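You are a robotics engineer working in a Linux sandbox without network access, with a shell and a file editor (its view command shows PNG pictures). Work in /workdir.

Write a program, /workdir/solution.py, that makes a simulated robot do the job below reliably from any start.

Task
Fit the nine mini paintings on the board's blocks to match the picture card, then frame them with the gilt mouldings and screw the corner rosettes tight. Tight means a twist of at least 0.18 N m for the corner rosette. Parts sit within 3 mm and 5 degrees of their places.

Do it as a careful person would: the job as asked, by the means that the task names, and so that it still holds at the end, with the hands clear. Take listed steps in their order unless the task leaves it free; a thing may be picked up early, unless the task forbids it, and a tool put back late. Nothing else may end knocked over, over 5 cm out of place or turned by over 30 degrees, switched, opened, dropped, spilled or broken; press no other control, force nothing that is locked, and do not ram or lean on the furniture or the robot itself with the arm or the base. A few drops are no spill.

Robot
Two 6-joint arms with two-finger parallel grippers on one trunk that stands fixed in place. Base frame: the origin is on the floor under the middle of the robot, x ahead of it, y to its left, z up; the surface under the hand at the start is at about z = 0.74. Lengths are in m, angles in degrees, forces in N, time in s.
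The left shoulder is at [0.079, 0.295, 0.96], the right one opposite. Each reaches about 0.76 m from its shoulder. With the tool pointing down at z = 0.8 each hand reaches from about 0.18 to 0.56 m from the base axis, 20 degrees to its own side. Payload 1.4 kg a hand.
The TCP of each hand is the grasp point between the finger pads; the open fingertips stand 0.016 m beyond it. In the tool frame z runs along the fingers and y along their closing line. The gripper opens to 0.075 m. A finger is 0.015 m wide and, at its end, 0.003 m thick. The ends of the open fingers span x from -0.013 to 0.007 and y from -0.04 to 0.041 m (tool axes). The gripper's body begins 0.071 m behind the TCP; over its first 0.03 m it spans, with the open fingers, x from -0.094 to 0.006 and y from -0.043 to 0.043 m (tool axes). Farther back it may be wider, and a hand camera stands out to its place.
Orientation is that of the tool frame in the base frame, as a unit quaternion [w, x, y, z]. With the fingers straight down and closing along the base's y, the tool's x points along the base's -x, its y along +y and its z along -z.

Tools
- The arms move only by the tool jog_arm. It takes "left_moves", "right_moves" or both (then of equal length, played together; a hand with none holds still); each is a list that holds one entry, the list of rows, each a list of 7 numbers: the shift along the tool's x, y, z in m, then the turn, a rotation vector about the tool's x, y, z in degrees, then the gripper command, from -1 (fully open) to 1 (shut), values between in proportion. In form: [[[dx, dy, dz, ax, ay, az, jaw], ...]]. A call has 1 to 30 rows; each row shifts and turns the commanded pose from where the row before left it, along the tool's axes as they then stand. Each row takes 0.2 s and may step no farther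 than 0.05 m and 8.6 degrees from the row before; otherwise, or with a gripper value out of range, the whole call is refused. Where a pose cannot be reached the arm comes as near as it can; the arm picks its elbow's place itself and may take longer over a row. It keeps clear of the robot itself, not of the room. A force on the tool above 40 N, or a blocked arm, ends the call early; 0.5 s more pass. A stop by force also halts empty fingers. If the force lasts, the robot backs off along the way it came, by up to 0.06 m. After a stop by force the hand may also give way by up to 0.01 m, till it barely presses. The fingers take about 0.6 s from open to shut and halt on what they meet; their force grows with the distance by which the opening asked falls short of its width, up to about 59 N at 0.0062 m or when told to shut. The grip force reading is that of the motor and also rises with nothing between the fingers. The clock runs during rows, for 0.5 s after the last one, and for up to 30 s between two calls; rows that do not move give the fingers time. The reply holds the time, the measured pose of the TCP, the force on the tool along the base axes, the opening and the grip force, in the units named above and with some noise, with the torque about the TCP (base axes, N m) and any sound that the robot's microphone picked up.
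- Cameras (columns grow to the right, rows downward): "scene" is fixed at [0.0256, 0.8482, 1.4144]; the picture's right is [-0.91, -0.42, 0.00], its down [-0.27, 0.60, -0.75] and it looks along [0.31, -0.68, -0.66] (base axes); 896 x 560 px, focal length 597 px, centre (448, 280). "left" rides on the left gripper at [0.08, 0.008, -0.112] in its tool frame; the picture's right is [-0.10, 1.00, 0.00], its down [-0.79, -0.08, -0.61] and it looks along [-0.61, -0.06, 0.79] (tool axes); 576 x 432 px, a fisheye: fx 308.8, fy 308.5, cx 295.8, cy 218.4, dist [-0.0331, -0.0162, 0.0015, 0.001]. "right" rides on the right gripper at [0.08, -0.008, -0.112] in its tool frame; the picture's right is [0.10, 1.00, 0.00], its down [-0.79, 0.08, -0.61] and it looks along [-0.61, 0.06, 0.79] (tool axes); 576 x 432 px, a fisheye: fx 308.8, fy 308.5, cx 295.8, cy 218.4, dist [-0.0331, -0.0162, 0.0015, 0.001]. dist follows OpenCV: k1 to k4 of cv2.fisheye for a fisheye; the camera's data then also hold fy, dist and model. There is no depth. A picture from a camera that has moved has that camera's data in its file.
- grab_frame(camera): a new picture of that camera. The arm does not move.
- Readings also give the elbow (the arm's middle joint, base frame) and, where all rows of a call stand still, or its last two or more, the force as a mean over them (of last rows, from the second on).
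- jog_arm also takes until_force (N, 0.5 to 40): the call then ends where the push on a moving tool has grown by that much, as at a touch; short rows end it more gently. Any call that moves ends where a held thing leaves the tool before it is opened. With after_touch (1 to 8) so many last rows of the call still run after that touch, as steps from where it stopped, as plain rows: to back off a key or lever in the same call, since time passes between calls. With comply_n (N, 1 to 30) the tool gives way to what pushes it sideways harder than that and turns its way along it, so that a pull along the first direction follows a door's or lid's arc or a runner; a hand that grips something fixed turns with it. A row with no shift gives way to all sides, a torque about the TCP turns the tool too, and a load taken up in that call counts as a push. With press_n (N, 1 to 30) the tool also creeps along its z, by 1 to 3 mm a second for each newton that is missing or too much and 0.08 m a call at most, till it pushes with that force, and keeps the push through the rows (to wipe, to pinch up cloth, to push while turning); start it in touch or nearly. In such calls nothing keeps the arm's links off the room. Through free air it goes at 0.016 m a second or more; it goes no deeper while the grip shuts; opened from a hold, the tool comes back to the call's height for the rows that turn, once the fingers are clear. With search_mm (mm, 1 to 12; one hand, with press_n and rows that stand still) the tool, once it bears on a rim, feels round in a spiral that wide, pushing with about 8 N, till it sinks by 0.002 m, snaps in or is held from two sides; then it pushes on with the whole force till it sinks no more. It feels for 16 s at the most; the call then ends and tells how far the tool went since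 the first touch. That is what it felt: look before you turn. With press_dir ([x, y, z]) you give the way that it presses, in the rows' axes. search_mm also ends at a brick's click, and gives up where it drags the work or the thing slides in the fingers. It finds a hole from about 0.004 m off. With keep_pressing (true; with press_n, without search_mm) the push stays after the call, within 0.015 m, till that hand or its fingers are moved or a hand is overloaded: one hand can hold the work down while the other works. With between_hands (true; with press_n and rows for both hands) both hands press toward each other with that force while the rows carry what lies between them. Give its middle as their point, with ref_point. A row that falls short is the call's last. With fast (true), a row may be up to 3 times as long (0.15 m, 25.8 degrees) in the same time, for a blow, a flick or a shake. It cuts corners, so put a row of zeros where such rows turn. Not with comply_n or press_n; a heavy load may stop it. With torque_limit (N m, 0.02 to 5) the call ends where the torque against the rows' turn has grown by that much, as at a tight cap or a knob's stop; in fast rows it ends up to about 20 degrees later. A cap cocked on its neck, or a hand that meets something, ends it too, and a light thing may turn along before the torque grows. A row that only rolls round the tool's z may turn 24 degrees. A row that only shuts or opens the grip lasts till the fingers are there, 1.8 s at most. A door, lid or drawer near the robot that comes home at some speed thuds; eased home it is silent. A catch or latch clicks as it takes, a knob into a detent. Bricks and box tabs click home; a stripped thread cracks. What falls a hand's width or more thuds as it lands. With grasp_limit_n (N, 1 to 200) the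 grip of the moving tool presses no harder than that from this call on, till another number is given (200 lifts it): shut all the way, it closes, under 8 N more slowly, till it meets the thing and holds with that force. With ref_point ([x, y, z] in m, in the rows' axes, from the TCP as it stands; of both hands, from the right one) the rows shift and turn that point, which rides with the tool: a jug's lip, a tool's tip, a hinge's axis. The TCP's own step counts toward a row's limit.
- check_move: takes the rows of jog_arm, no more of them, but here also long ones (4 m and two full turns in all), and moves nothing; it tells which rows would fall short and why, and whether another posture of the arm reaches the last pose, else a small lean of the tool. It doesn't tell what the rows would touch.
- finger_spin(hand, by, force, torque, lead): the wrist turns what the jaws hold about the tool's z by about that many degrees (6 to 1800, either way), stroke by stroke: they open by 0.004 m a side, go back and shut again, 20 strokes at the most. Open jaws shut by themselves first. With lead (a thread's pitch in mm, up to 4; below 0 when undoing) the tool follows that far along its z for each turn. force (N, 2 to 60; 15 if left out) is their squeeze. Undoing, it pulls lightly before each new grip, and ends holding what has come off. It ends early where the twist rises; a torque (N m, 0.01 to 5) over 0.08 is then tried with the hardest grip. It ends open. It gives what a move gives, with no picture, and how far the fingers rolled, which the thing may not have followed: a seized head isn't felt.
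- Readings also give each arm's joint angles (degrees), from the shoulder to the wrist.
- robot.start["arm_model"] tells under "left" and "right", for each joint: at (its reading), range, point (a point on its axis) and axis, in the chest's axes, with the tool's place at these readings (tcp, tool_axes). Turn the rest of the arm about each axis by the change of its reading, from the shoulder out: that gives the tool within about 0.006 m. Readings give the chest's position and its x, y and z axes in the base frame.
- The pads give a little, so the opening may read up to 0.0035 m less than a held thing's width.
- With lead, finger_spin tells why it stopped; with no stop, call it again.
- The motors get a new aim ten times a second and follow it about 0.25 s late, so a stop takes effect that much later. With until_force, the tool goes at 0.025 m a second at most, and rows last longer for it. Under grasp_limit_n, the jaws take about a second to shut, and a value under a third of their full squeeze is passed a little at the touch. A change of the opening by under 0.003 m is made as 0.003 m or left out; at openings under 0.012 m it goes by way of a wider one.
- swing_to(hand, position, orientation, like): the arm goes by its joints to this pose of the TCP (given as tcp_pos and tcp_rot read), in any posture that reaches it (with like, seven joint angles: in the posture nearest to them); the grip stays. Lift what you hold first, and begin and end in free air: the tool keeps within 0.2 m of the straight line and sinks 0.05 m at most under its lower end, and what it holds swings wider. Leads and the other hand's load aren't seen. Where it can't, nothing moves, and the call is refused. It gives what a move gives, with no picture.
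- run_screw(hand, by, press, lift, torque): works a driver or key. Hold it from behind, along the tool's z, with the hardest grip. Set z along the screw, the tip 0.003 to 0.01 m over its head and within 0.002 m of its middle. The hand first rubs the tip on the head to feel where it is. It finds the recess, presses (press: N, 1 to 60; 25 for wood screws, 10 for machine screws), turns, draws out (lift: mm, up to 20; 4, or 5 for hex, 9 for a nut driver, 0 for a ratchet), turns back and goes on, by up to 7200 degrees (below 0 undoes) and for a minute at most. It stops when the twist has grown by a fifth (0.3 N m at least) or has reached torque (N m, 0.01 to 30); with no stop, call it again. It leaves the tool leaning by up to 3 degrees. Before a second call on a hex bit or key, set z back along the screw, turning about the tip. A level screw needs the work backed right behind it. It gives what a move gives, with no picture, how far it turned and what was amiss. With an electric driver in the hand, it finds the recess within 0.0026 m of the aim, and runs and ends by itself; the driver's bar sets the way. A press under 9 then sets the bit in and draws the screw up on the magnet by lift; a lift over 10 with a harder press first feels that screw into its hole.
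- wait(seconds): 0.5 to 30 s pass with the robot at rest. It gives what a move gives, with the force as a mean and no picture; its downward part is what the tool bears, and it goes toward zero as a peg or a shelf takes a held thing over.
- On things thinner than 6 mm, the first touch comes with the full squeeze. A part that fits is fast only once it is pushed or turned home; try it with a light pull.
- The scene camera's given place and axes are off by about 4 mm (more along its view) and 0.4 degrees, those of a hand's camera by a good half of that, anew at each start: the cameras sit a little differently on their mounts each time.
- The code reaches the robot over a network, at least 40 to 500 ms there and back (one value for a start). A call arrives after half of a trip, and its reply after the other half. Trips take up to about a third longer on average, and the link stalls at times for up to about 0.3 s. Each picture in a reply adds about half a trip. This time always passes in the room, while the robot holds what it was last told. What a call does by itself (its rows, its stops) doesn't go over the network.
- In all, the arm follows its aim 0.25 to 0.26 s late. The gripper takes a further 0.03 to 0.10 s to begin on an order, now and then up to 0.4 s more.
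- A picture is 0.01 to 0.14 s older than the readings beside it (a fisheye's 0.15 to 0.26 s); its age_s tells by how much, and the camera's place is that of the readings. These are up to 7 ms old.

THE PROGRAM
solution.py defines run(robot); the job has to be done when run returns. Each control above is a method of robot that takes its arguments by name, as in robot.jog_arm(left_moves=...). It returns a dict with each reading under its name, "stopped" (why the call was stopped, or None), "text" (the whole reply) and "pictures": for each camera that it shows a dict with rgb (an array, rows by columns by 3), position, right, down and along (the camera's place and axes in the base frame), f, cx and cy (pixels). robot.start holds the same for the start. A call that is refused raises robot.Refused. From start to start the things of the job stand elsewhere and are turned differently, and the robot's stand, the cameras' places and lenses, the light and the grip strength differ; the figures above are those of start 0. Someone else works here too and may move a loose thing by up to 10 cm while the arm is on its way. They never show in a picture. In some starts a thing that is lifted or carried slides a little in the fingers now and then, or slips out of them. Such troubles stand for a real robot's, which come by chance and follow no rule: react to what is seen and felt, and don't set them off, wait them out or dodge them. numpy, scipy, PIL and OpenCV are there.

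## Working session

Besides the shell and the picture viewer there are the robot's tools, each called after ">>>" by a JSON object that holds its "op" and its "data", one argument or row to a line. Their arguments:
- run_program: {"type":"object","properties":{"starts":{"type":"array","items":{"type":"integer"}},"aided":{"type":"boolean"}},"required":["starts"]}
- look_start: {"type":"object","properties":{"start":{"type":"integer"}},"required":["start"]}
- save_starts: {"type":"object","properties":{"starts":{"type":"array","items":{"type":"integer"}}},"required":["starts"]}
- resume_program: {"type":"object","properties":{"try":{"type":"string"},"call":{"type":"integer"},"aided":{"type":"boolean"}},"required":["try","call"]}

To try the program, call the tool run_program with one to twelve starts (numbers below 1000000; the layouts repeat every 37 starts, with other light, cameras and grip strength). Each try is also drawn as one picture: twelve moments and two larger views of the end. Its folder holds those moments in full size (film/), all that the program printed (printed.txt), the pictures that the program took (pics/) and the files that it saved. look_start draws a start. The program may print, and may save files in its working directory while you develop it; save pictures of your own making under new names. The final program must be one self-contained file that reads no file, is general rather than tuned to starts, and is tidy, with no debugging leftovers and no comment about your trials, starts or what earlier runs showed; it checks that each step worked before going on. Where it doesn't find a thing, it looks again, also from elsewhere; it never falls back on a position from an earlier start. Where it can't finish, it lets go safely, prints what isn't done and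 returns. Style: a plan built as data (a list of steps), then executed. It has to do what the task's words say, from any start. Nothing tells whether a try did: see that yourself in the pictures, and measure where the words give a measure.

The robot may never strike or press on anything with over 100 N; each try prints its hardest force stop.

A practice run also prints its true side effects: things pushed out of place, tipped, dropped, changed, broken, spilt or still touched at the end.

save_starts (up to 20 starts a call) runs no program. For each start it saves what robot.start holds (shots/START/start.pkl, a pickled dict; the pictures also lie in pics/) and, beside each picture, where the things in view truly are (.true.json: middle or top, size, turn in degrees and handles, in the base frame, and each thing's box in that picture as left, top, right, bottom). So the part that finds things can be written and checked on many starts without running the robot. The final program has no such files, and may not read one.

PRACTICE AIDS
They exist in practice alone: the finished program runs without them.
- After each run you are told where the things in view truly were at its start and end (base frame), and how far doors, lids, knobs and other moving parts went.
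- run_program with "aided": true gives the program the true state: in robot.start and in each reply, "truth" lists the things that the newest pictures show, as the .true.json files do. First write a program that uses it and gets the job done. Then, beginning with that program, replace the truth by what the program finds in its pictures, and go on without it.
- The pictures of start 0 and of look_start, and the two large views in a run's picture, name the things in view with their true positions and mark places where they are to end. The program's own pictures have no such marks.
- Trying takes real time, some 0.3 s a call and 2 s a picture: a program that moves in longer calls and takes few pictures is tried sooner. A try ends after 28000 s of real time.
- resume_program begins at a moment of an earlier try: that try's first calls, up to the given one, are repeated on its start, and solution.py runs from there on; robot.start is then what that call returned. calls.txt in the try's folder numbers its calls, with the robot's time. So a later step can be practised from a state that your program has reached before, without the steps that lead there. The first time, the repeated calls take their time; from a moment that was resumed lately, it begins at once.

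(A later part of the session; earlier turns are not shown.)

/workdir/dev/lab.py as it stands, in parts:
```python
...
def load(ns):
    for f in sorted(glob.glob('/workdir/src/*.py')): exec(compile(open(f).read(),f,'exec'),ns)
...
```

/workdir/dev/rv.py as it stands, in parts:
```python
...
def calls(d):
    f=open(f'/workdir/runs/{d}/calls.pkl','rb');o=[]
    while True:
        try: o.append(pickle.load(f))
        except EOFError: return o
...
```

```bash
cd /workdir; cat dev/runner.py dev/build.py dev/rv.py dev/ed.py; ls dev; ls
```

```text
"""dev wrapper: traces skills, logs calls, writes checkpoints. Used as: solution.py = source + 'from runner import wrap; run=wrap(globals())'"""
import pickle,time,os,json,traceback,functools,sys
import numpy as np
np.set_printoptions(precision=1,suppress=True,linewidth=220)
class Stop(Exception): pass
class Rec:
    def __init__(s,robot,n=0):
        s.robot=robot;s.start=robot.start;s.Refused=robot.Refused;s.n=n;s.clock=0;s.f=open('calls.pkl','wb');s.pics=0;s.truth=robot.start.get('truth');s.last=robot.start
    def __getattr__(s,name):
        if name.startswith('__'): raise AttributeError(name)
        def f(**k):
            s.n+=1;r=getattr(s.robot,name)(**k);rr={a:b for a,b in r.items() if a!='pictures'};s.clock=r.get('clock',s.clock)
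            if name=='grab_frame': s.pics+=1
            else: s.last=r
            if 'truth' in r: s.truth=r['truth']
            pickle.dump((s.n,name,k,rr),s.f);s.f.flush()
            if r.get('stopped') or any('sound' in a or 'reach' in a for a in r) or name in('finger_spin',): s.log('  !',name,r['text'].replace('\n',' | ')[:700] if name=='finger_spin' else [(a,r[a]) for a in r if a=='stopped' or 'sound' in a or 'reach' in a])
            return r
        return f
def wrap_run(G,resume=None,patch=None):
    def run(robot):
        np=G['np'];inv=np.linalg.inv;MM=.001;DEG=np.pi/180;out=open('trace.txt','w');t0=time.time();depth=[0]
        R=Rec(robot)
        def log(*a): print('%4d %6.1f'%(R.n,R.clock),' '*depth[0],*a,file=out,flush=True)
        R.log=log;G['log']=log
        fmt=G['fmt']=lambda T:np.round(G['step_of'](T)/([MM]*3+[DEG]*3),1)
        def desc(T): return '(%.3f %.3f %.3f h%.0f t%.0f)'%(*T[:3,3],G['yaw_of'](T)/DEG,np.degrees(np.arcsin(T[2,0]))*1)
        def hook(cls,name,after=None,before=None):
            o=getattr(cls,name)
            def f(*a,**k):
                if before: log(name,*before(*a,**k));depth[0]+=1
                try: r=o(*a,**k)
                finally:
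                    if before: depth[0]-=1
                if after: log(name,*after(r,*a,**k))
                return r
            setattr(cls,name,f)
        Job,Scene,Arm,View=G['Job'],G['Scene'],G['Arm'],G['View']
        ofit=G['fit_within'];last=[None]
        def fit(*a,**k): last[0]=ofit(*a,**k);return last[0]
        G['fit_within']=fit;q=lambda:'n%d s%.2f'%(last[0].count,last[0].support)
        os.makedirs('views',exist_ok=True);olook=Job.look
        def look(s,a):
            v=olook(s,a);v.n=R.n
            pickle.dump(dict(arm=a.name,joints=a.joints,gap=a.gap,cal=a.calibration,frame=a.frame,mount=a.given_mount,load=a.load if a.held else None,held=s.scene.parts.index(a.held) if a.held else None,board=s.scene.board,
                parts=[(p.pose,p.place) for p in s.scene.parts],lens={k:x for k,x in v.lens.items() if k!='rgb'},png=G['cv2'].imencode('.png',v.lens['rgb'])[1]),open('views/%d.pkl'%R.n,'wb'))
            return v
        Job.look=look
        hook(Job,'take',before=lambda s,h:(h.arm.name,h.part.kind.name,s.scene.parts.index(h.part),'from',desc(h.source@h.grasp),'to',desc(h.target@h.grasp),'final' if h.final else 'stage','e%.1f'%h.effort))
        hook(Job,'close_on',after=lambda r,s,a,h,w:(fmt(inv(h)@a.hand),'gap',a.gap))
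        hook(Job,'see_load',after=lambda r,s,v:(fmt(v.arm.load)[[0,1,2]],'p%.1f'%(np.arctan2(v.arm.load[0,2],v.arm.load[2,2])/DEG),r,q()))
        hook(Job,'see_work',after=lambda r,s,a:(fmt(inv(min(G['PAINTING_PLACES'] if a.held.kind.name=='painting' else G['MOULDING_PLACES'] if a.held.kind.name=='moulding' else G['ROSETTE_PLACES'],key=lambda p:np.linalg.norm((p-r)[:2,3])))@r),'board',fmt(s.scene.board)[[0,1,2,5]],q(),'F',a.force))
        hook(Job,'leave_fitted',after=lambda r,s,a,p:(fmt(inv(s.scene.board@p)@s.scene.part_at(p).pose),q()))
        hook(Job,'steer',before=lambda *a:(),after=lambda r,*a:(r,))
        hook(Job,'lay_down',before=lambda s,a,T:(desc(T),))
        hook(Job,'find',before=lambda s,p:(p.kind.name,))
        hook(Job,'slide_board',before=lambda s,g:(desc(s.scene.board),desc(g)),after=lambda r,s,g:(desc(s.scene.board),))
        hook(Job,'get_to_know',after=lambda r,s,a:(a.name,desc(r[1]),a.fingertips is not None,a.calibration/([DEG]*6+[MM]*3+[DEG]*2+[MM]*3+[DEG]*3)))
        hook(Job,'survey',after=lambda r,s:([None if p.pose is None else desc(p.pose) for p in s.scene.parts],))
        osight=Scene.sight
        def sight(s,v,p,g,*a,**k):
            r=osight(s,v,p,g,*a,**k)
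            if sys._getframe(1).f_code.co_name not in('<listcomp>','identify','see_load'): log(' sight',p.kind.name,'OK' if r else 'FAIL',fmt(inv(g)@last[0].pose),q())
            return r
        Scene.sight=sight
        job=Job(R)
        if resume:
            ck=pickle.load(open(resume(robot) if callable(resume) else resume,'rb'));R.n=ck['n'];restore(G,job,ck)
        oatt=G['attempt'];bad=[];LIMIT=G.setdefault('LIMIT',[10])
        def attempt(j,name,action):
            if j.scene.parts and not any(a.held for a in j.arms): dump(G,j,R.n)
            if len(bad)>LIMIT[0] and name not in('recover','clear the hands'): raise Stop()
            log('=====',name,'real %.0f cpu %.0f'%(time.time()-t0,time.process_time()))
            def act():
                try: action()
                except (G['Setback'],R.Refused) as e: log('SETBACK',repr(e));bad.append(e);depth[0]=0;raise
            return oatt(j,name,act)
        G['attempt']=attempt;G['Job']=lambda r:job;G['JobClass']=Job
        try:
            if patch: patch(G,job,R)
            G['plain_run'](R)
        except Stop: log('STOPPED');print('dev stop')
        except Exception: log(traceback.format_exc());print(traceback.format_exc()[-900:])
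        log('END real %.0f cpu %.0f pics %d'%(time.time()-t0,time.process_time(),R.pics))
    return run
def places(G): return G['PAINTING_PLACES']+G['MOULDING_PLACES']+G['ROSETTE_PLACES']
def dump(G,j,n):
    S=j.scene;P=places(G);os.makedirs('ck',exist_ok=True)
    if not os.path.exists('ck/maps.npz'): np.savez_compressed('ck/maps.npz',off_table=S.off_table,card_relief=S.card_relief)
    pickle.dump(dict(n=n,maps=os.path.abspath('ck/maps.npz'),arms=[{k:v for k,v in a.__dict__.items() if k not in('robot','picture')} for a in j.arms],
        scene={k:v for k,v in S.__dict__.items() if k not in('parts','paintings','off_table','card_relief')},
        parts=[dict({k:v for k,v in p.__dict__.items() if k not in('kind','shape','pattern','place')},kind=p.kind.name,art=p.shape[0].colour,place=next((i for i,x in enumerate(P) if x is p.place),None)) for p in S.parts]),open('ck/%d.pkl'%n,'wb'))
def restore(G,j,ck):
    S=j.scene;P=places(G);S.__dict__.update(ck['scene']);S.__dict__.update(np.load(ck['maps']));S.parts=[]
    for a,d in zip(j.arms,ck['arms']): a.__dict__.update(d)
    for d in ck['parts']:
        d=dict(d);k=d.pop('kind').upper();art=d.pop('art');pl=d.pop('place')
        p=G['Part'](G[k],G['painting_shape'](art) if k=='PAINTING' else G[k+'_SHAPE']);p.__dict__.update(d);p.place=None if pl is None else P[pl];S.parts.append(p)
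    S.paintings=S.parts[:9]
"""build.py [dev [resume_ck] [patch_module]]"""
import sys;sys.path.insert(0,'/workdir/dev')
from lab import source
s=source();a=sys.argv[1:]
if a:
    ck=a[1] if len(a)>1 and a[1]!='-' else None;pm=a[2] if len(a)>2 else None
    s+=f"\n\nimport sys;sys.path.insert(0,'/workdir/dev')\nimport runner\nplain_run=run\n"+(f"from {pm} import patch\n" if pm else "patch=None\n")+f"run=runner.wrap_run(globals(),{ck!r},patch)\n"
open('/workdir/solution.py','w').write(s);compile(s,'s','exec');print(len(s.splitlines()),'lines')
"""replay helpers for traced runs"""
import sys; sys.path.insert(0,'/workdir/dev')
from lab import *
load(globals())
import runner
START=pickle.load(open('/workdir/shots/0/start.pkl','rb'))
class Rb: start=START
def calls(d):
    f=open(f'/workdir/runs/{d}/calls.pkl','rb');o=[]
    while True:
        try: o.append(pickle.load(f))
        except EOFError: return o
def fmt(T): return np.round(step_of(T)/([MM]*3+[DEG]*3),1)
def job_at(d,n):
    import os
    ks=sorted(int(f[:-4]) for f in os.listdir(f'/workdir/runs/{d}/ck') if f.endswith('pkl'));k=max([x for x in ks if x<=n] or ks[:1])
    j=Job(Rb);runner.restore(globals(),j,pickle.load(open(f'/workdir/runs/{d}/ck/{k}.pkl','rb')));return j
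def view_at(d,n,j=None):
    j=j or job_at(d,n);r=pickle.load(open(f'/workdir/runs/{d}/views/{n}.pkl','rb'));a=j.arms[r['arm']=='right']
    a.joints,a.gap,a.calibration,a.frame,a.given_mount,a.load=r['joints'],r['gap'],r['cal'],r['frame'],r['mount'],r['load']
    if 'slack' in r: a.slack=r['slack']
    P=runner.places(globals());j.scene.board=r['board']
    for p,(T,pl) in zip(j.scene.parts,r['parts']): p.pose=T;p.place=None if pl is None else next(x for x in P if np.allclose(x,pl))
    a.held=None if r['held'] is None else j.scene.parts[r['held']]
    return j,View(a,dict(r['lens'],rgb=cv2.imdecode(r['png'],1)))
def overlay(v,items=(),S=2,clear=None,crop=None):
    im=cv2.resize(v.lens['rgb'],None,fx=S,fy=S,interpolation=cv2.INTER_CUBIC)
    cs,_=cv2.findContours(cv2.resize(v.clear if clear is None else clear,None,fx=S,fy=S),cv2.RETR_LIST,cv2.CHAIN_APPROX_NONE);cv2.drawContours(im,cs,-1,(255,0,255),1)
    for sh,T in items:
        P=visible_edges(sh,apply(inv(T),place_of(v.camera)))[0]
        for u in (v.pixels(apply(T,P))+.5)*S-.5: cv2.circle(im,tuple(np.round(u*16).astype(int)),12,(0,255,0),-1,cv2.LINE_AA,4)
    if crop is not None:
        c=np.round(v.pixels(np.array(crop[0]))*S).astype(int);h=int(crop[1]*S);im=cv2.copyMakeBorder(im,h,h,h,h,0);c=np.clip(c,0,[int(576*S),int(432*S)]);im=im[c[1]:c[1]+2*h,c[0]:c[0]+2*h]
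    return im
def show(d,ns,cols=2,S=1.3,crop=None):
    ims=[]
    for n in ns:
        j,v=view_at(d,n);it=[(j.scene.board_shape(),j.scene.board)]+[(p.shape,p.pose) for p in j.scene.loose() if p.pose is not None]
        if v.arm.held: it.append((v.arm.held.shape,v.hand@v.arm.load))
        im=overlay(v,it,S,crop=crop and (place_of(v.hand),crop));cv2.putText(im,str(n),(5,20),0,.7,(255,255,0),2);ims.append(im)
    sheet(ims,'/workdir/tmp/a.png',cols)
def probe_im(v,shape,T,clear,S=3,win=2.5):
    p=Probes(v,shape,T,clear,8);off,st=p.nearest(win);P,O,_=visible_edges(shape,apply(inv(T),place_of(v.camera)));U=v.pixels(apply(T,P))
    im=cv2.resize(v.lens['rgb'],None,fx=S,fy=S,interpolation=cv2.INTER_CUBIC)
    for u,o,s,ok in zip(U,off,st,p.usable):
        if ok: cv2.circle(im,tuple(np.round(((u+.5)*S-.5)*16).astype(int)),16,(0,255,0) if abs(o)<1 and s>.4 else (255,0,0) if s<=.4 else (0,255,255) if o>0 else (255,0,255),-1,cv2.LINE_AA,4)
    U=U[p.usable];lo=np.maximum((U.min(0)-15)*S,0).astype(int);hi=((U.max(0)+15)*S).astype(int);return im[lo[1]:hi[1],lo[0]:hi[0]]
if __name__=='__main__':
    a=sys.argv;show(a[1],[int(x) for x in a[2].split(',')],int(a[3]) if len(a)>3 else 2,float(a[4]) if len(a)>4 else 1.3,int(a[5]) if len(a)>5 else None)
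def sub(f,a,b):
    f='/workdir/'+f;s=open(f).read();assert s.count(a)==1,(f,s.count(a),a);open(f,'w').write(s.replace(a,b))
def span(f,a,b,new):
    """replace from the start of a up to (not including) b; b None = end"""
    f='/workdir/'+f;s=open(f).read();assert s.count(a)==1,(f,s.count(a),a);i=s.index(a);j=len(s) if b is None else s.index(b,i+1);open(f,'w').write(s[:i]+new+s[j:])
__pycache__
ba.py
base.py
bfit.py
build.py
ctl.py
ctl2.py
darm.py
ed.py
exp.py
geo1.py
kfit.py
kfit2.py
kfit3.py
lab.py
layouts.py
mont.py
runner.py
rv.py
t1.py
t10.py
t11.py
t12.py
t13.py
t14.py
t15.py
t16.py
t17.py
t18.py
t19.py
t2.py
t20.py
t21.py
t22.py
t23.py
t24.py
t3.py
t4.py
t5.py
t6.py
t7.py
t8.py
t9.py
vis.py
dev
pics
runs
shots
solution.py
src
start0
tmp
```

```bash
cd /workdir; ls runs/019_start9/ck; awk '$1>=417' runs/019_start9/trace.txt | cut -c1-170 | head -90
```

```text
129.pkl
183.pkl
217.pkl
240.pkl
283.pkl
353.pkl
374.pkl
376.pkl
380.pkl
417.pkl
453.pkl
457.pkl
461.pkl
465.pkl
469.pkl
473.pkl
477.pkl
481.pkl
485.pkl
489.pkl
493.pkl
62.pkl
75.pkl
97.pkl
maps.npz
 417  514.7   sight painting OK [-0.3 -0.   0.2 -0.2  0.   0.1] n125 s1.00
 417  514.7  leave_fitted [-0.5 -0.1  1.4 -0.1  0.3  0.3] n125 s1.00
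 417  514.7  ===== lay moulding 1 real 669 cpu 90
 417  514.7  take right moulding 13 from (0.422 -0.363 0.744 h1 t20) to (0.510 -0.072 0.759 h91 t20) final e0.2
 420  523.9    sight moulding OK [ 7.5 -0.4 -0.8  0.  -0.   0.2] n155 s0.91
 427  532.0   close_on [ 1.8 -0.   0.4  0.  -0.4  0.1] gap 0.0227
 429  533.8   see_load [ 46.6   0.2 -24.9] p20.7 True n80 s0.85
 431  536.4  see_load [ 40.4   0.3 -20.6] p21.4 True n70 s0.74
 431  536.4  see_work [ 5.8 -2.  45.3  0.5 -1.3 -0.3] board [396.4 -19.1 740.    1.3] n927 s0.81 F [-2.3 -1.4  0. ]
 433  538.4  see_load [ 40.4   0.3 -20.6] p21.4 False n50 s0.52
 433  538.4  see_work [ 0.5 10.9 31.9 -0.1 -0.5  0. ] board [396.4 -19.5 740.1   1.3] n898 s0.82 F [-3.  -1.4  0.7]
 438  543.3  see_load [ 40.4   0.3 -20.6] p21.4 False n13 s0.13
 438  543.3  see_work [-0.6 11.   2.9  0.3  0.4 -0.5] board [397.1 -20.3 741.5   1.6] n719 s0.78 F [ 1.6  0.4 -1.2]
 443  547.6  see_load [ 40.4   0.3 -20.6] p21.4 False n17 s0.17
 443  547.6  see_work [-0.1 11.5  5.4 -0.  -0.  -0.1] board [396.7 -20.6 741.    1.7] n720 s0.77 F [-2.  -0.6 -0.4]
 443  547.6  steer
 445  550.0   see_load [ 40.4   0.3 -20.6] p21.4 False n18 s0.18
 445  550.0   see_work [ 0.3  6.3  2.4  1.2  0.3 -0.1] board [396.5 -20.1 741.1   1.7] n667 s0.74 F [2.  0.4 0.8]
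 447  552.4   see_load [ 40.4   0.3 -20.6] p21.4 False n29 s0.30
 447  552.4   see_work [ 0.6  3.3  3.   2.   0.6 -0. ] board [396.  -20.  741.3   1.8] n675 s0.77 F [2.  0.1 0.9]
 449  554.5   see_load [ 40.4   0.3 -20.6] p21.4 False n14 s0.14
 449  554.5   see_work [-0.   0.7  2.2  1.7  0.2  0.1] board [395.9 -20.1 741.    1.7] n673 s0.76 F [ 0.8 -1.2  1.4]
 449  554.5  steer True
 453  558.8   sight moulding FAIL [ 0.   1.3 -0.2 -0.1 -0.9  1. ] n59 s0.34
 453  558.8  SETBACK Setback('the moulding is not where it was put')
 453  558.8  ===== recover real 723 cpu 96
 457  563.5  ===== find lost parts real 725 cpu 96
 457  563.5  find moulding
 461  570.9  ===== clear the board real 735 cpu 102
 461  570.9  SETBACK Setback('no grasp leads the moulding to its place')
 461  570.9  ===== recover real 736 cpu 102
 465  577.7  ===== clear the board real 739 cpu 102
 465  577.7  SETBACK Setback('no grasp leads the moulding to its place')
 465  577.7  ===== recover real 739 cpu 103
 469  582.4  ===== clear the board real 741 cpu 103
 469  582.4  SETBACK Setback('no grasp leads the moulding to its place')
 469  582.4  ===== recover real 742 cpu 104
 473  587.2  ===== clear the board real 744 cpu 104
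 473  587.2  SETBACK Setback('no grasp leads the moulding to its place')
 473  587.2  ===== recover real 745 cpu 104
 477  591.9  ===== clear the board real 746 cpu 104
 477  591.9  SETBACK Setback('no grasp leads the moulding to its place')
 477  591.9  ===== recover real 747 cpu 105
 481  596.5  ===== clear the board real 749 cpu 105
 481  596.5  SETBACK Setback('no grasp leads the moulding to its place')
 481  596.5  ===== recover real 750 cpu 105
 485  601.1  ===== clear the board real 752 cpu 106
 485  601.1  SETBACK Setback('no grasp leads the moulding to its place')
 485  601.1  ===== recover real 753 cpu 106
 489  605.9  ===== clear the board real 755 cpu 106
 489  605.9  SETBACK Setback('no grasp leads the moulding to its place')
 489  605.9  ===== recover real 755 cpu 107
 493  610.6  ===== clear the hands real 757 cpu 107
 493  610.6  ===== clear the hands real 757 cpu 107
 494  613.6  END real 759 cpu 107 pics 141
```

```bash
cd /workdir; cat dev/t21.py; cat dev/t12.py; cat dev/lab.py; ls runs; df -h /workdir | tail -1
```

```text
from rv import *
ims=[]
for d,n in (('019_start9',453),('019_start27',551),('019_start20',549),('019_start20',556)):
    j,v=view_at(d,n);S=j.scene;m=next(p for p in S.loose(MOULDING) if p.pose is not None and S.over_board(p.pose));S.sight_board(v)
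    p=min(MOULDING_PLACES,key=lambda p:norm((S.board@p-m.pose)[:2,3]));ims.append(probe_im(v,m.shape,S.board@p,S.unhidden(v,m)))
sheet(ims,'../tmp/a.png',4)
from t11 import *
ims=[]
for d,s in RUNS:
    A,V,B=calibrated(d,s);arts,C=arts_of(d,V);th=readlog(d)[0][2]['truth']
    vs=[v for v in V if v.arm.name=='left'][:8]+[v for v in V if v.arm.name=='right'][:8]
    S=Scene();S.board=B;S.set_card(C);t0=time.time();S.set_table(vs);t1=time.time()
    S.paintings=[Part(PAINTING,painting_shape(a)) for a in arts];S.parts=S.paintings+[Part(MOULDING,MOULDING_SHAPE) for _ in range(4)]+[Part(ROSETTE,ROSETTE_SHAPE) for _ in range(4)]
    S.search_parts(vs,S.parts);miss=[p for p in S.parts if p.pose is None];print(s,'missing',[p.kind.name for p in miss],round(t1-t0,1),round(time.time()-t1,1))
    o=[]
    for t in th[1:]:
        ps=[p for p in S.parts if p.kind.name in t['name'] and p.pose is not None];T=shift(*(place_of(B)-place_of(tpose(th[0])))[:2])@tpose(t)
        p=min(ps,key=lambda p:norm(place_of(p.pose)-place_of(T)));o.append('%d:%.0f/%.0f/%.0f'%(S.parts.index(p),norm(place_of(p.pose)-place_of(T))*1e3,(p.pose[2,3]-TABLE)*1e3,wrap(yaw_of(p.pose)-yaw_of(T)+(p.kind is MOULDING)*np.pi)/DEG*(p.kind is not ROSETTE)))
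    print(' '.join(o))
    h=S.relief();ims.append(np.dstack([np.clip(h*7000,0,255),np.clip(h*7000,0,255),(1-S.off_table)*160]).transpose(1,0,2)[::-1,::-1])
sheet(ims,'../tmp/a.png',2,.8)
"""dev helpers: load src modules into one namespace, record and replay logs"""
import glob,os,pickle,time,sys,json
import numpy as np, cv2
np.set_printoptions(precision=2,suppress=True,linewidth=190)
def source(): return '\n\n'.join(open(f).read() for f in sorted(glob.glob('/workdir/src/*.py')))
def load(ns):
    for f in sorted(glob.glob('/workdir/src/*.py')): exec(compile(open(f).read(),f,'exec'),ns)
class Rec:
    def __init__(s,robot):
        s.robot=robot;s.start=robot.start;s.Refused=robot.Refused;s.log=[('start',{},robot.start,0)];s.last=robot.start;s.t0=time.time();s.truth=robot.start.get('truth')
    def __getattr__(s,name):
        if name.startswith('__'): raise AttributeError(name)
        def f(**k):
            t=time.time();r=getattr(s.robot,name)(**k);rr=dict(r)
            if 'pictures' in r: rr['pictures']={c:dict(p,rgb=None,png=cv2.imencode('.png',p['rgb'])[1]) for c,p in r['pictures'].items()}
            s.log.append((name,k,rr,time.time()-t))
            if 'left_tcp_pos' in r: s.last=r
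            if 'truth' in r and name=='grab_frame': s.truth=r['truth']
            return r
        return f
    def save(s): pickle.dump(s.log,open('log.pkl','wb'))
def readlog(d):
    L=pickle.load(open(f'/workdir/runs/{d}/log.pkl' if '/' not in d else d,'rb'))
    for e in L:
        for p in e[2].get('pictures',{}).values():
            if p['rgb'] is None: p['rgb']=cv2.imdecode(p['png'],1)
    return L
def save(f,im): cv2.imwrite(f,np.ascontiguousarray(np.clip(im,0,255).astype(np.uint8)[...,::-1] if im.ndim==3 else np.clip(im,0,255).astype(np.uint8)))
def sheet(ims,f,cols,scale=1):
    ims=[cv2.resize(np.clip(i if i.ndim==3 else np.dstack([i]*3),0,255).astype(np.uint8),None,fx=scale,fy=scale,interpolation=cv2.INTER_CUBIC if scale>1 else cv2.INTER_AREA) for i in ims]
    h=max(i.shape[0] for i in ims)+2;w=max(i.shape[1] for i in ims)+2;o=np.zeros((h*-(-len(ims)//cols),w*cols,3),np.uint8)
    for k,i in enumerate(ims): o[k//cols*h:k//cols*h+i.shape[0],k%cols*w:k%cols*w+i.shape[1]]=i
    save(f,o)
003_start5
004_start0
005_start0
006_start0
007_start0
008_start0
009_start0
010_start0
011_start0
012_start1
012_start20
012_start27
013_start1
014_start1
015_start12
015_start22
015_start23
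015_start32
016_start1
016_start22
016_start26
016_start29
017_start26
018_start2
018_start27
019_start20
019_start27
019_start6
019_start9
/dev/vda        252G  3.1G   79G   4% /
```

```bash
cd /workdir/dev; python rv.py 019_start9 429,431,438,445,449,453 3 1.1
```

```text
(no output)
```

View /workdir/tmp/a.png

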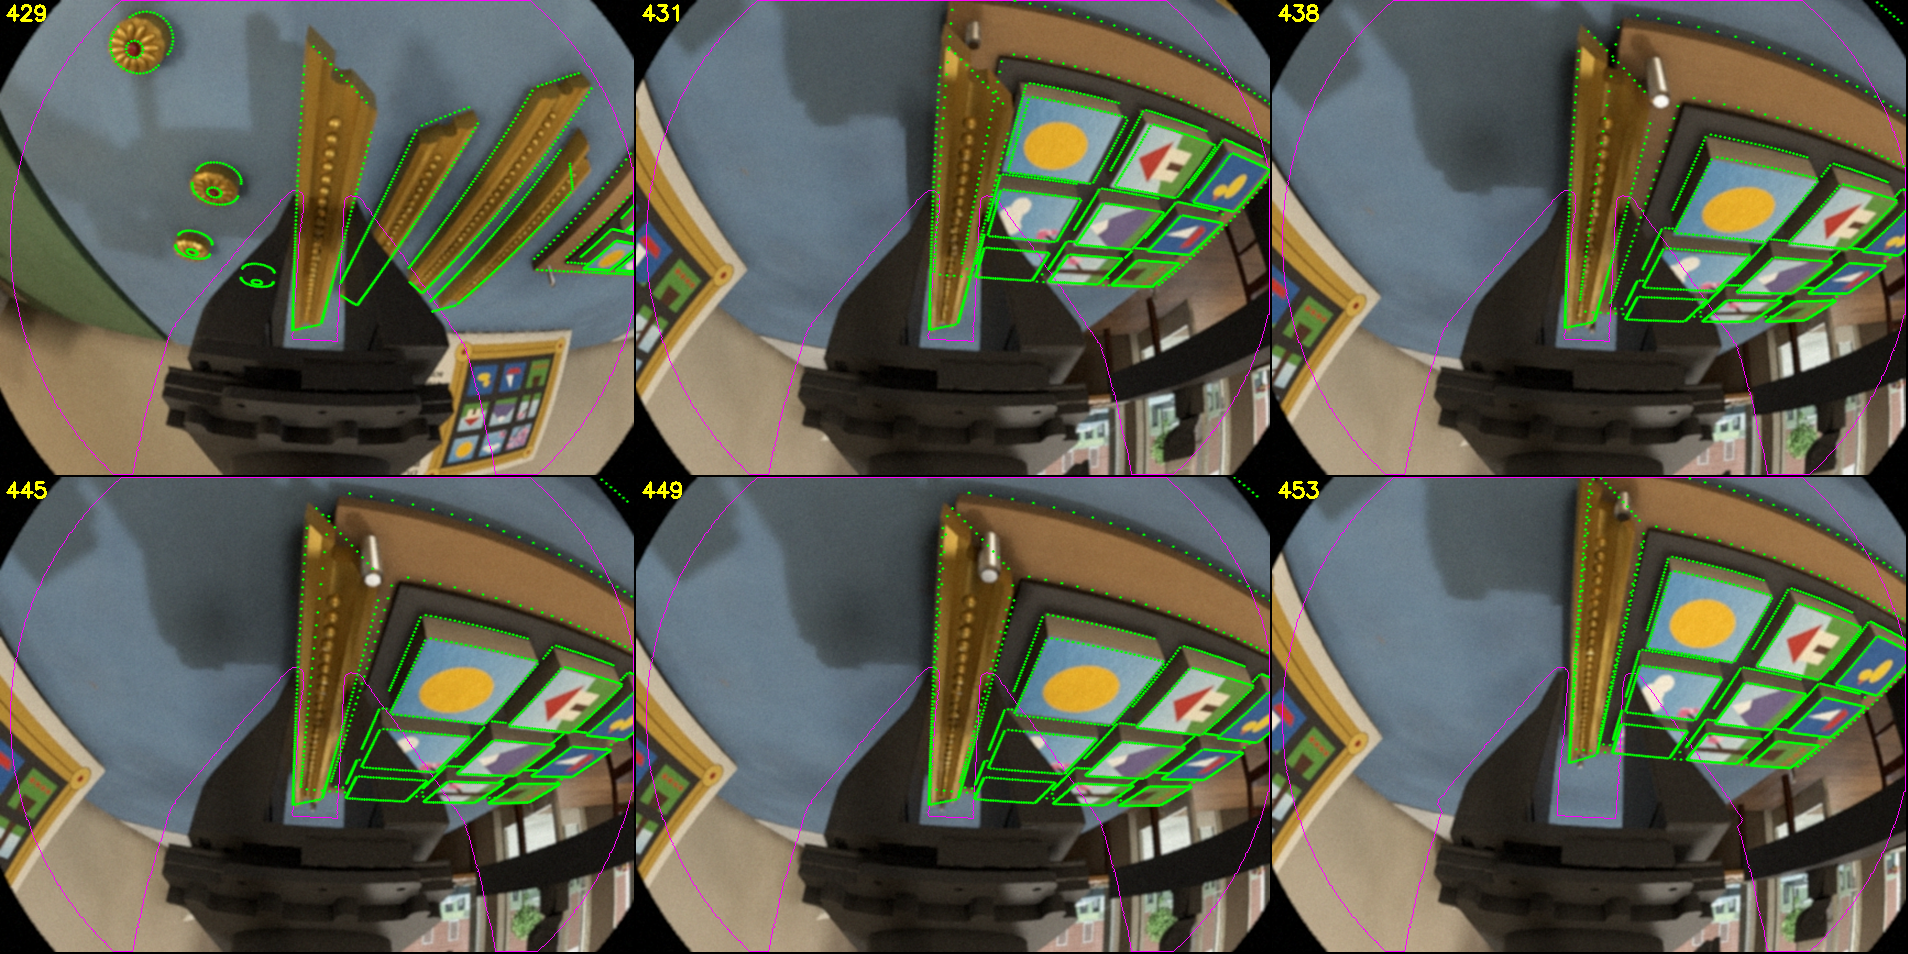

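```bash
cd /workdir/dev; python t21.py
```

```text
(no output)
```

View /workdir/tmp/a.png

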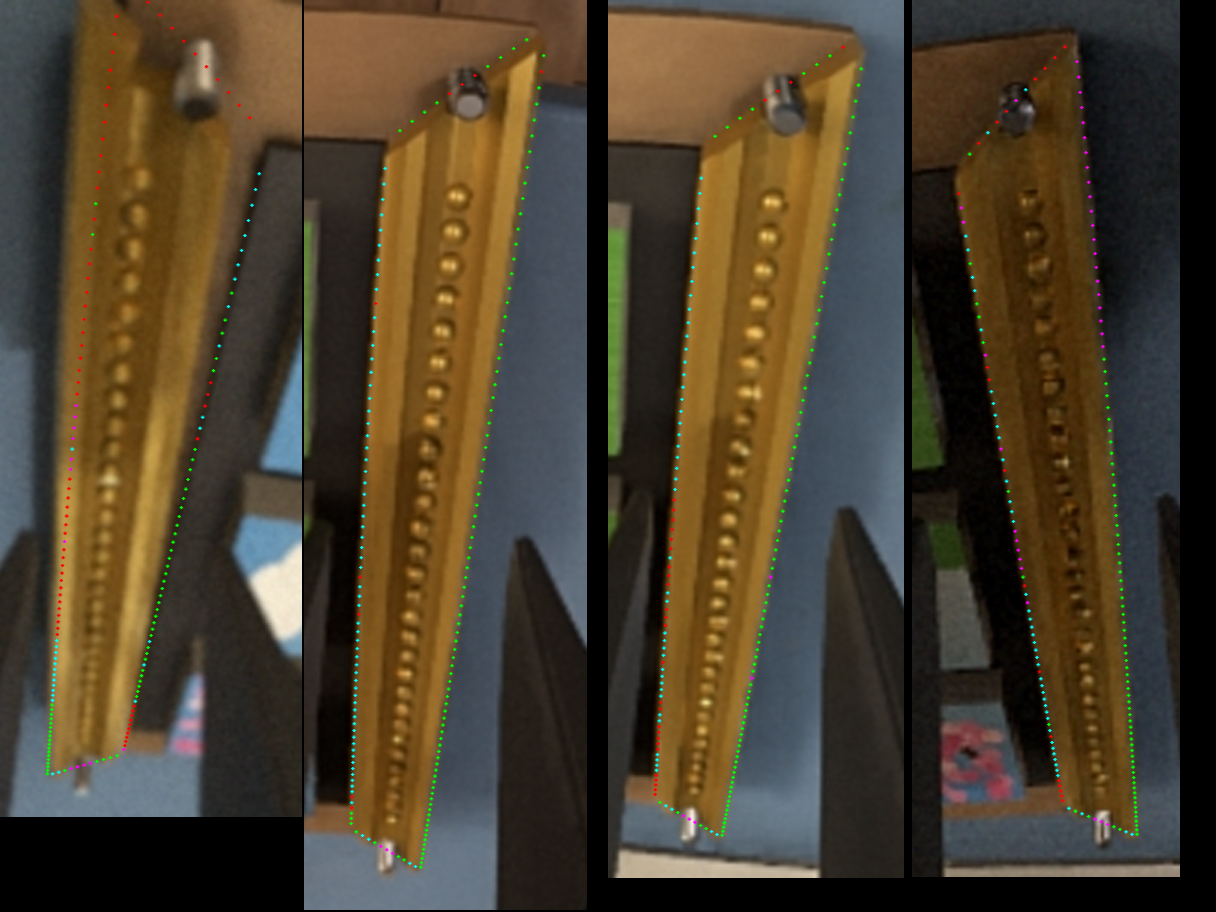

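```bash
cd /workdir; for s in 6 20 27 9; do echo S$s; grep -n -A6 "slide_board (" runs/019_start$s/trace.txt | grep -v "=====\|^--" | cut -d: -f2- | cut -c1-150 | grep "slide_board\|SETB\|close_on\|!" | head -22; done; python - <<'E'
import json,glob,numpy as np
o=[]
for s in range(37):
    for f in glob.glob(f'shots/{s}/pics/*scene*.true.json'):
        t=json.load(open(f));t=t if isinstance(t,list) else t.get('things',t)
        b=[x for x in t if 'board' in x['name']][0];o.append((s,b))
print(o[0])
E
```

```text
S6
  94  193.9  slide_board (0.425 0.092 0.740 h-17 t0) (0.380 -0.020 0.740 h0 t0)
19- 100  205.9   close_on [-1.  -0.1 -0.   0.1  0.3 -0.2] gap 0.0286
 105  215.8  slide_board (0.425 0.092 0.740 h-17 t0) (0.380 -0.020 0.740 h0 t0)
25- 107  219.6  SETBACK Setback('the board has been moved')
 111  226.5  slide_board (0.411 0.056 0.741 h-10 t0) (0.380 -0.020 0.740 h0 t0)
29- 117  237.5   close_on [-0.3 -0.3  0.9 -0.1 -0.1  0.4] gap 0.0286
 122  247.5  slide_board (0.412 0.058 0.740 h-10 t0) (0.380 -0.020 0.740 h0 t0)
35- 124  251.1  SETBACK Setback('the board has been moved')
40- 133  268.6   close_on [ 0.   0.2 -1.8 -0.2  0.3 -0.1] gap 0.0491
S20
 119  223.4  slide_board (0.288 0.099 0.740 h-8 t0) (0.390 -0.020 0.740 h0 t0)
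30- 127  236.3   close_on [-1.4 -0.8  0.4 -0.3  0.2  0.4] gap 0.0287
 132  244.8  slide_board (0.288 0.100 0.739 h-8 t-0) (0.390 -0.020 0.740 h0 t0)
37- 134  253.4  SETBACK Setback('right hand out of reach, approached as far as the arm can')
 138  258.3  slide_board (0.288 0.100 0.739 h-8 t-0) (0.390 -0.020 0.740 h0 t0)
41- 146  275.3   close_on [ 0.7  0.8  0.1 -0.2  0.2  0.1] gap 0.0287
 151  284.4  slide_board (0.295 0.090 0.740 h-5 t-0) (0.390 -0.020 0.740 h0 t0)
47- 154  295.0  SETBACK Setback('the board has been moved')
 158  301.1  slide_board (0.306 0.076 0.739 h-2 t-0) (0.390 -0.020 0.740 h0 t0)
51- 167  313.9   close_on [ 0.8 -0.4 -0.1 -0.2 -0.2 -0.1] gap 0.0287
 173  325.8  slide_board (0.393 -0.019 0.741 h0 t0)
56- 181  340.0   close_on [ 1.6  0.6 -0.8  0.1 -0.1 -0.2] gap 0.049
S27
  94  169.1  slide_board (0.555 0.073 0.740 h-6 t0) (0.380 0.000 0.740 h0 t0)
19- 104  184.6   close_on [ 1.1  0.  -0.1  0.1 -0.6 -0.2] gap 0.0285
 110  198.2  slide_board (0.382 0.001 0.741 h1 t0)
25- 112  202.3  SETBACK Setback('the painting is not where it was')
S9
  62   80.6  slide_board (0.439 -0.010 0.740 h-0 t0) (0.390 -0.020 0.740 h0 t0)
7-  69  122.8   close_on [-0.9  0.1 -0.2 -0.1 -0.1  0. ] gap 0.0287
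  75  131.8  slide_board (0.394 -0.020 0.741 h1 t-0)
12-  83  143.2   close_on [-0.5 -0.3 -0.2  0.1 -0.2  0.1] gap 0.049
(0, {'name': 'mounting board', 'centre': [0.38, 0.09, 0.757], 'size': [0.254, 0.254, 0.034], 'yaw': -90.0, 'tilt': 0, 'foot_top_z': [0.74, 0.773], 'box': [344, 207, 532, 324]})
```

```bash
cd /workdir/dev; python - <<'E'
from rv import *
import json,glob
o=[]
for s in range(37):
    f=glob.glob(f'../shots/{s}/pics/*scene*.true.json')[0]
    t=json.load(open(f));t=t if isinstance(t,list) else t.get('things',t)
    b=[x for x in t if 'board' in x['name']][0];o.append('%d:%.2f,%.2f,%.0f'%(s,*b['centre'][:2],(b['yaw']+45)%90-45))
print(' '.join(o))
for d,a,b in (('019_start6',99,106),('019_start20',126,133),('019_start27',103,110)):
    for n,name,k,r in calls(d):
        if a<=n<=b and name=='jog_arm':
            h='left' if 'left_moves' in k else 'right';m=np.array(k[h+'_moves'][0]);print(n,h,len(m),r[h+'_tcp_pos'],r[h+'_gripper_width'],r[h+'_wrist_force'],r[h+'_ft_torque'],r['stopped'])
E
```

```text
0:0.38,0.09,0 1:0.34,0.07,1 2:0.37,0.00,-2 3:0.36,0.00,-5 4:0.46,0.14,2 5:0.49,0.10,7 6:0.43,0.09,-17 7:0.41,0.14,-5 8:0.46,0.12,-5 9:0.45,-0.01,-1 10:0.49,-0.04,-11 11:0.38,-0.01,0 12:0.45,-0.03,-2 13:0.43,-0.01,0 14:0.38,0.07,-9 15:0.41,0.08,4 16:0.40,0.03,-4 17:0.40,0.09,8 18:0.47,-0.01,-11 19:0.36,-0.01,-5 20:0.29,0.10,-8 21:0.40,0.08,8 22:0.43,0.09,0 23:0.48,-0.02,-23 24:0.37,-0.02,3 25:0.38,0.14,-1 26:0.34,0.02,3 27:0.56,0.08,-6 28:0.46,0.02,-3 29:0.47,0.13,-2 30:0.48,0.14,0 31:0.52,0.09,2 32:0.55,-0.02,-2 33:0.40,-0.04,-1 34:0.35,-0.03,0 35:0.45,-0.06,-3 36:0.43,0.03,-3
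99 left 6 [0.4248, 0.0875, 0.7735] 0.0409 [-0.7, 0.4, 3.0] [-0.03, 0.01, 0.02] None
100 left 2 [0.425, 0.0866, 0.7737] 0.0286 [-0.7, 1.4, 1.9] [-0.03, 0.07, 0.01] None
101 left 18 [0.3908, 0.0051, 0.7765] 0.0 [0.2, -0.2, 0.6] [0.01, 0.02, -0.04] stopped in row 14 (left hand): the held thing left the tool; the commanded pose is now the measured one
103 left 5 [0.3913, 0.0063, 0.8245] 0.0 [0.0, -0.1, -0.1] [-0.02, 0.02, 0.0] None
105 right 2 [0.213, -0.4741, 0.9985] 0.029 [-0.1, -0.5, 0.8] [0.0, -0.01, 0.0] None
106 left 4 [0.4242, 0.0879, 0.8174] 0.0403 [1.5, -0.1, -1.0] [0.02, -0.03, 0.0] None
126 left 6 [0.2884, 0.0953, 0.773] 0.0409 [0.0, 0.1, 4.2] [0.0, -0.06, 0.02] None
127 left 2 [0.288, 0.095, 0.773] 0.0287 [1.2, 0.3, 2.6] [0.05, 0.18, -0.02] None
128 left 22 [0.343, 0.0385, 0.7734] 0.0 [-0.7, 0.5, 0.5] [0.03, 0.02, -0.03] stopped in row 11 (left hand): the held thing left the tool; the commanded pose is now the measured one
130 left 5 [0.3459, 0.0429, 0.8252] 0.0 [-0.7, 0.1, -0.5] [0.0, -0.02, 0.02] None
132 right 2 [0.205, -0.4803, 0.9947] 0.029 [-0.2, 0.4, -1.2] [-0.02, 0.03, -0.01] None
133 left 12 [0.21, 0.4747, 0.9929] 0.0 [-0.3, -1.6, 0.0] [0.03, 0.0, -0.02] None
103 left 2 [0.5637, 0.0665, 0.7808] 0.0411 [1.5, -1.4, -0.8] [0.01, 0.03, 0.01] None
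104 left 2 [0.5633, 0.0685, 0.7809] 0.0285 [1.8, -0.9, -0.2] [0.25, 0.04, 0.04] None
105 left 26 [0.4115, -0.0017, 0.7816] 0.0285 [4.0, 1.6, 0.0] [0.07, -0.07, 0.0] None
106 left 10 [0.38, -0.0145, 0.7798] 0.0285 [3.3, 1.4, -0.7] [0.06, -0.17, 0.12] None
107 left 2 [0.3807, -0.0126, 0.7801] 0.0285 [1.0, -0.7, -0.1] [0.02, 0.03, 0.13] None
108 left 2 [0.3797, -0.0129, 0.7801] 0.0366 [1.0, -0.7, 0.5] [-0.01, 0.04, 0.01] None
109 left 9 [0.3782, -0.0117, 0.8418] 0.0366 [0.5, -0.4, 0.0] [-0.01, 0.0, -0.01] None
```

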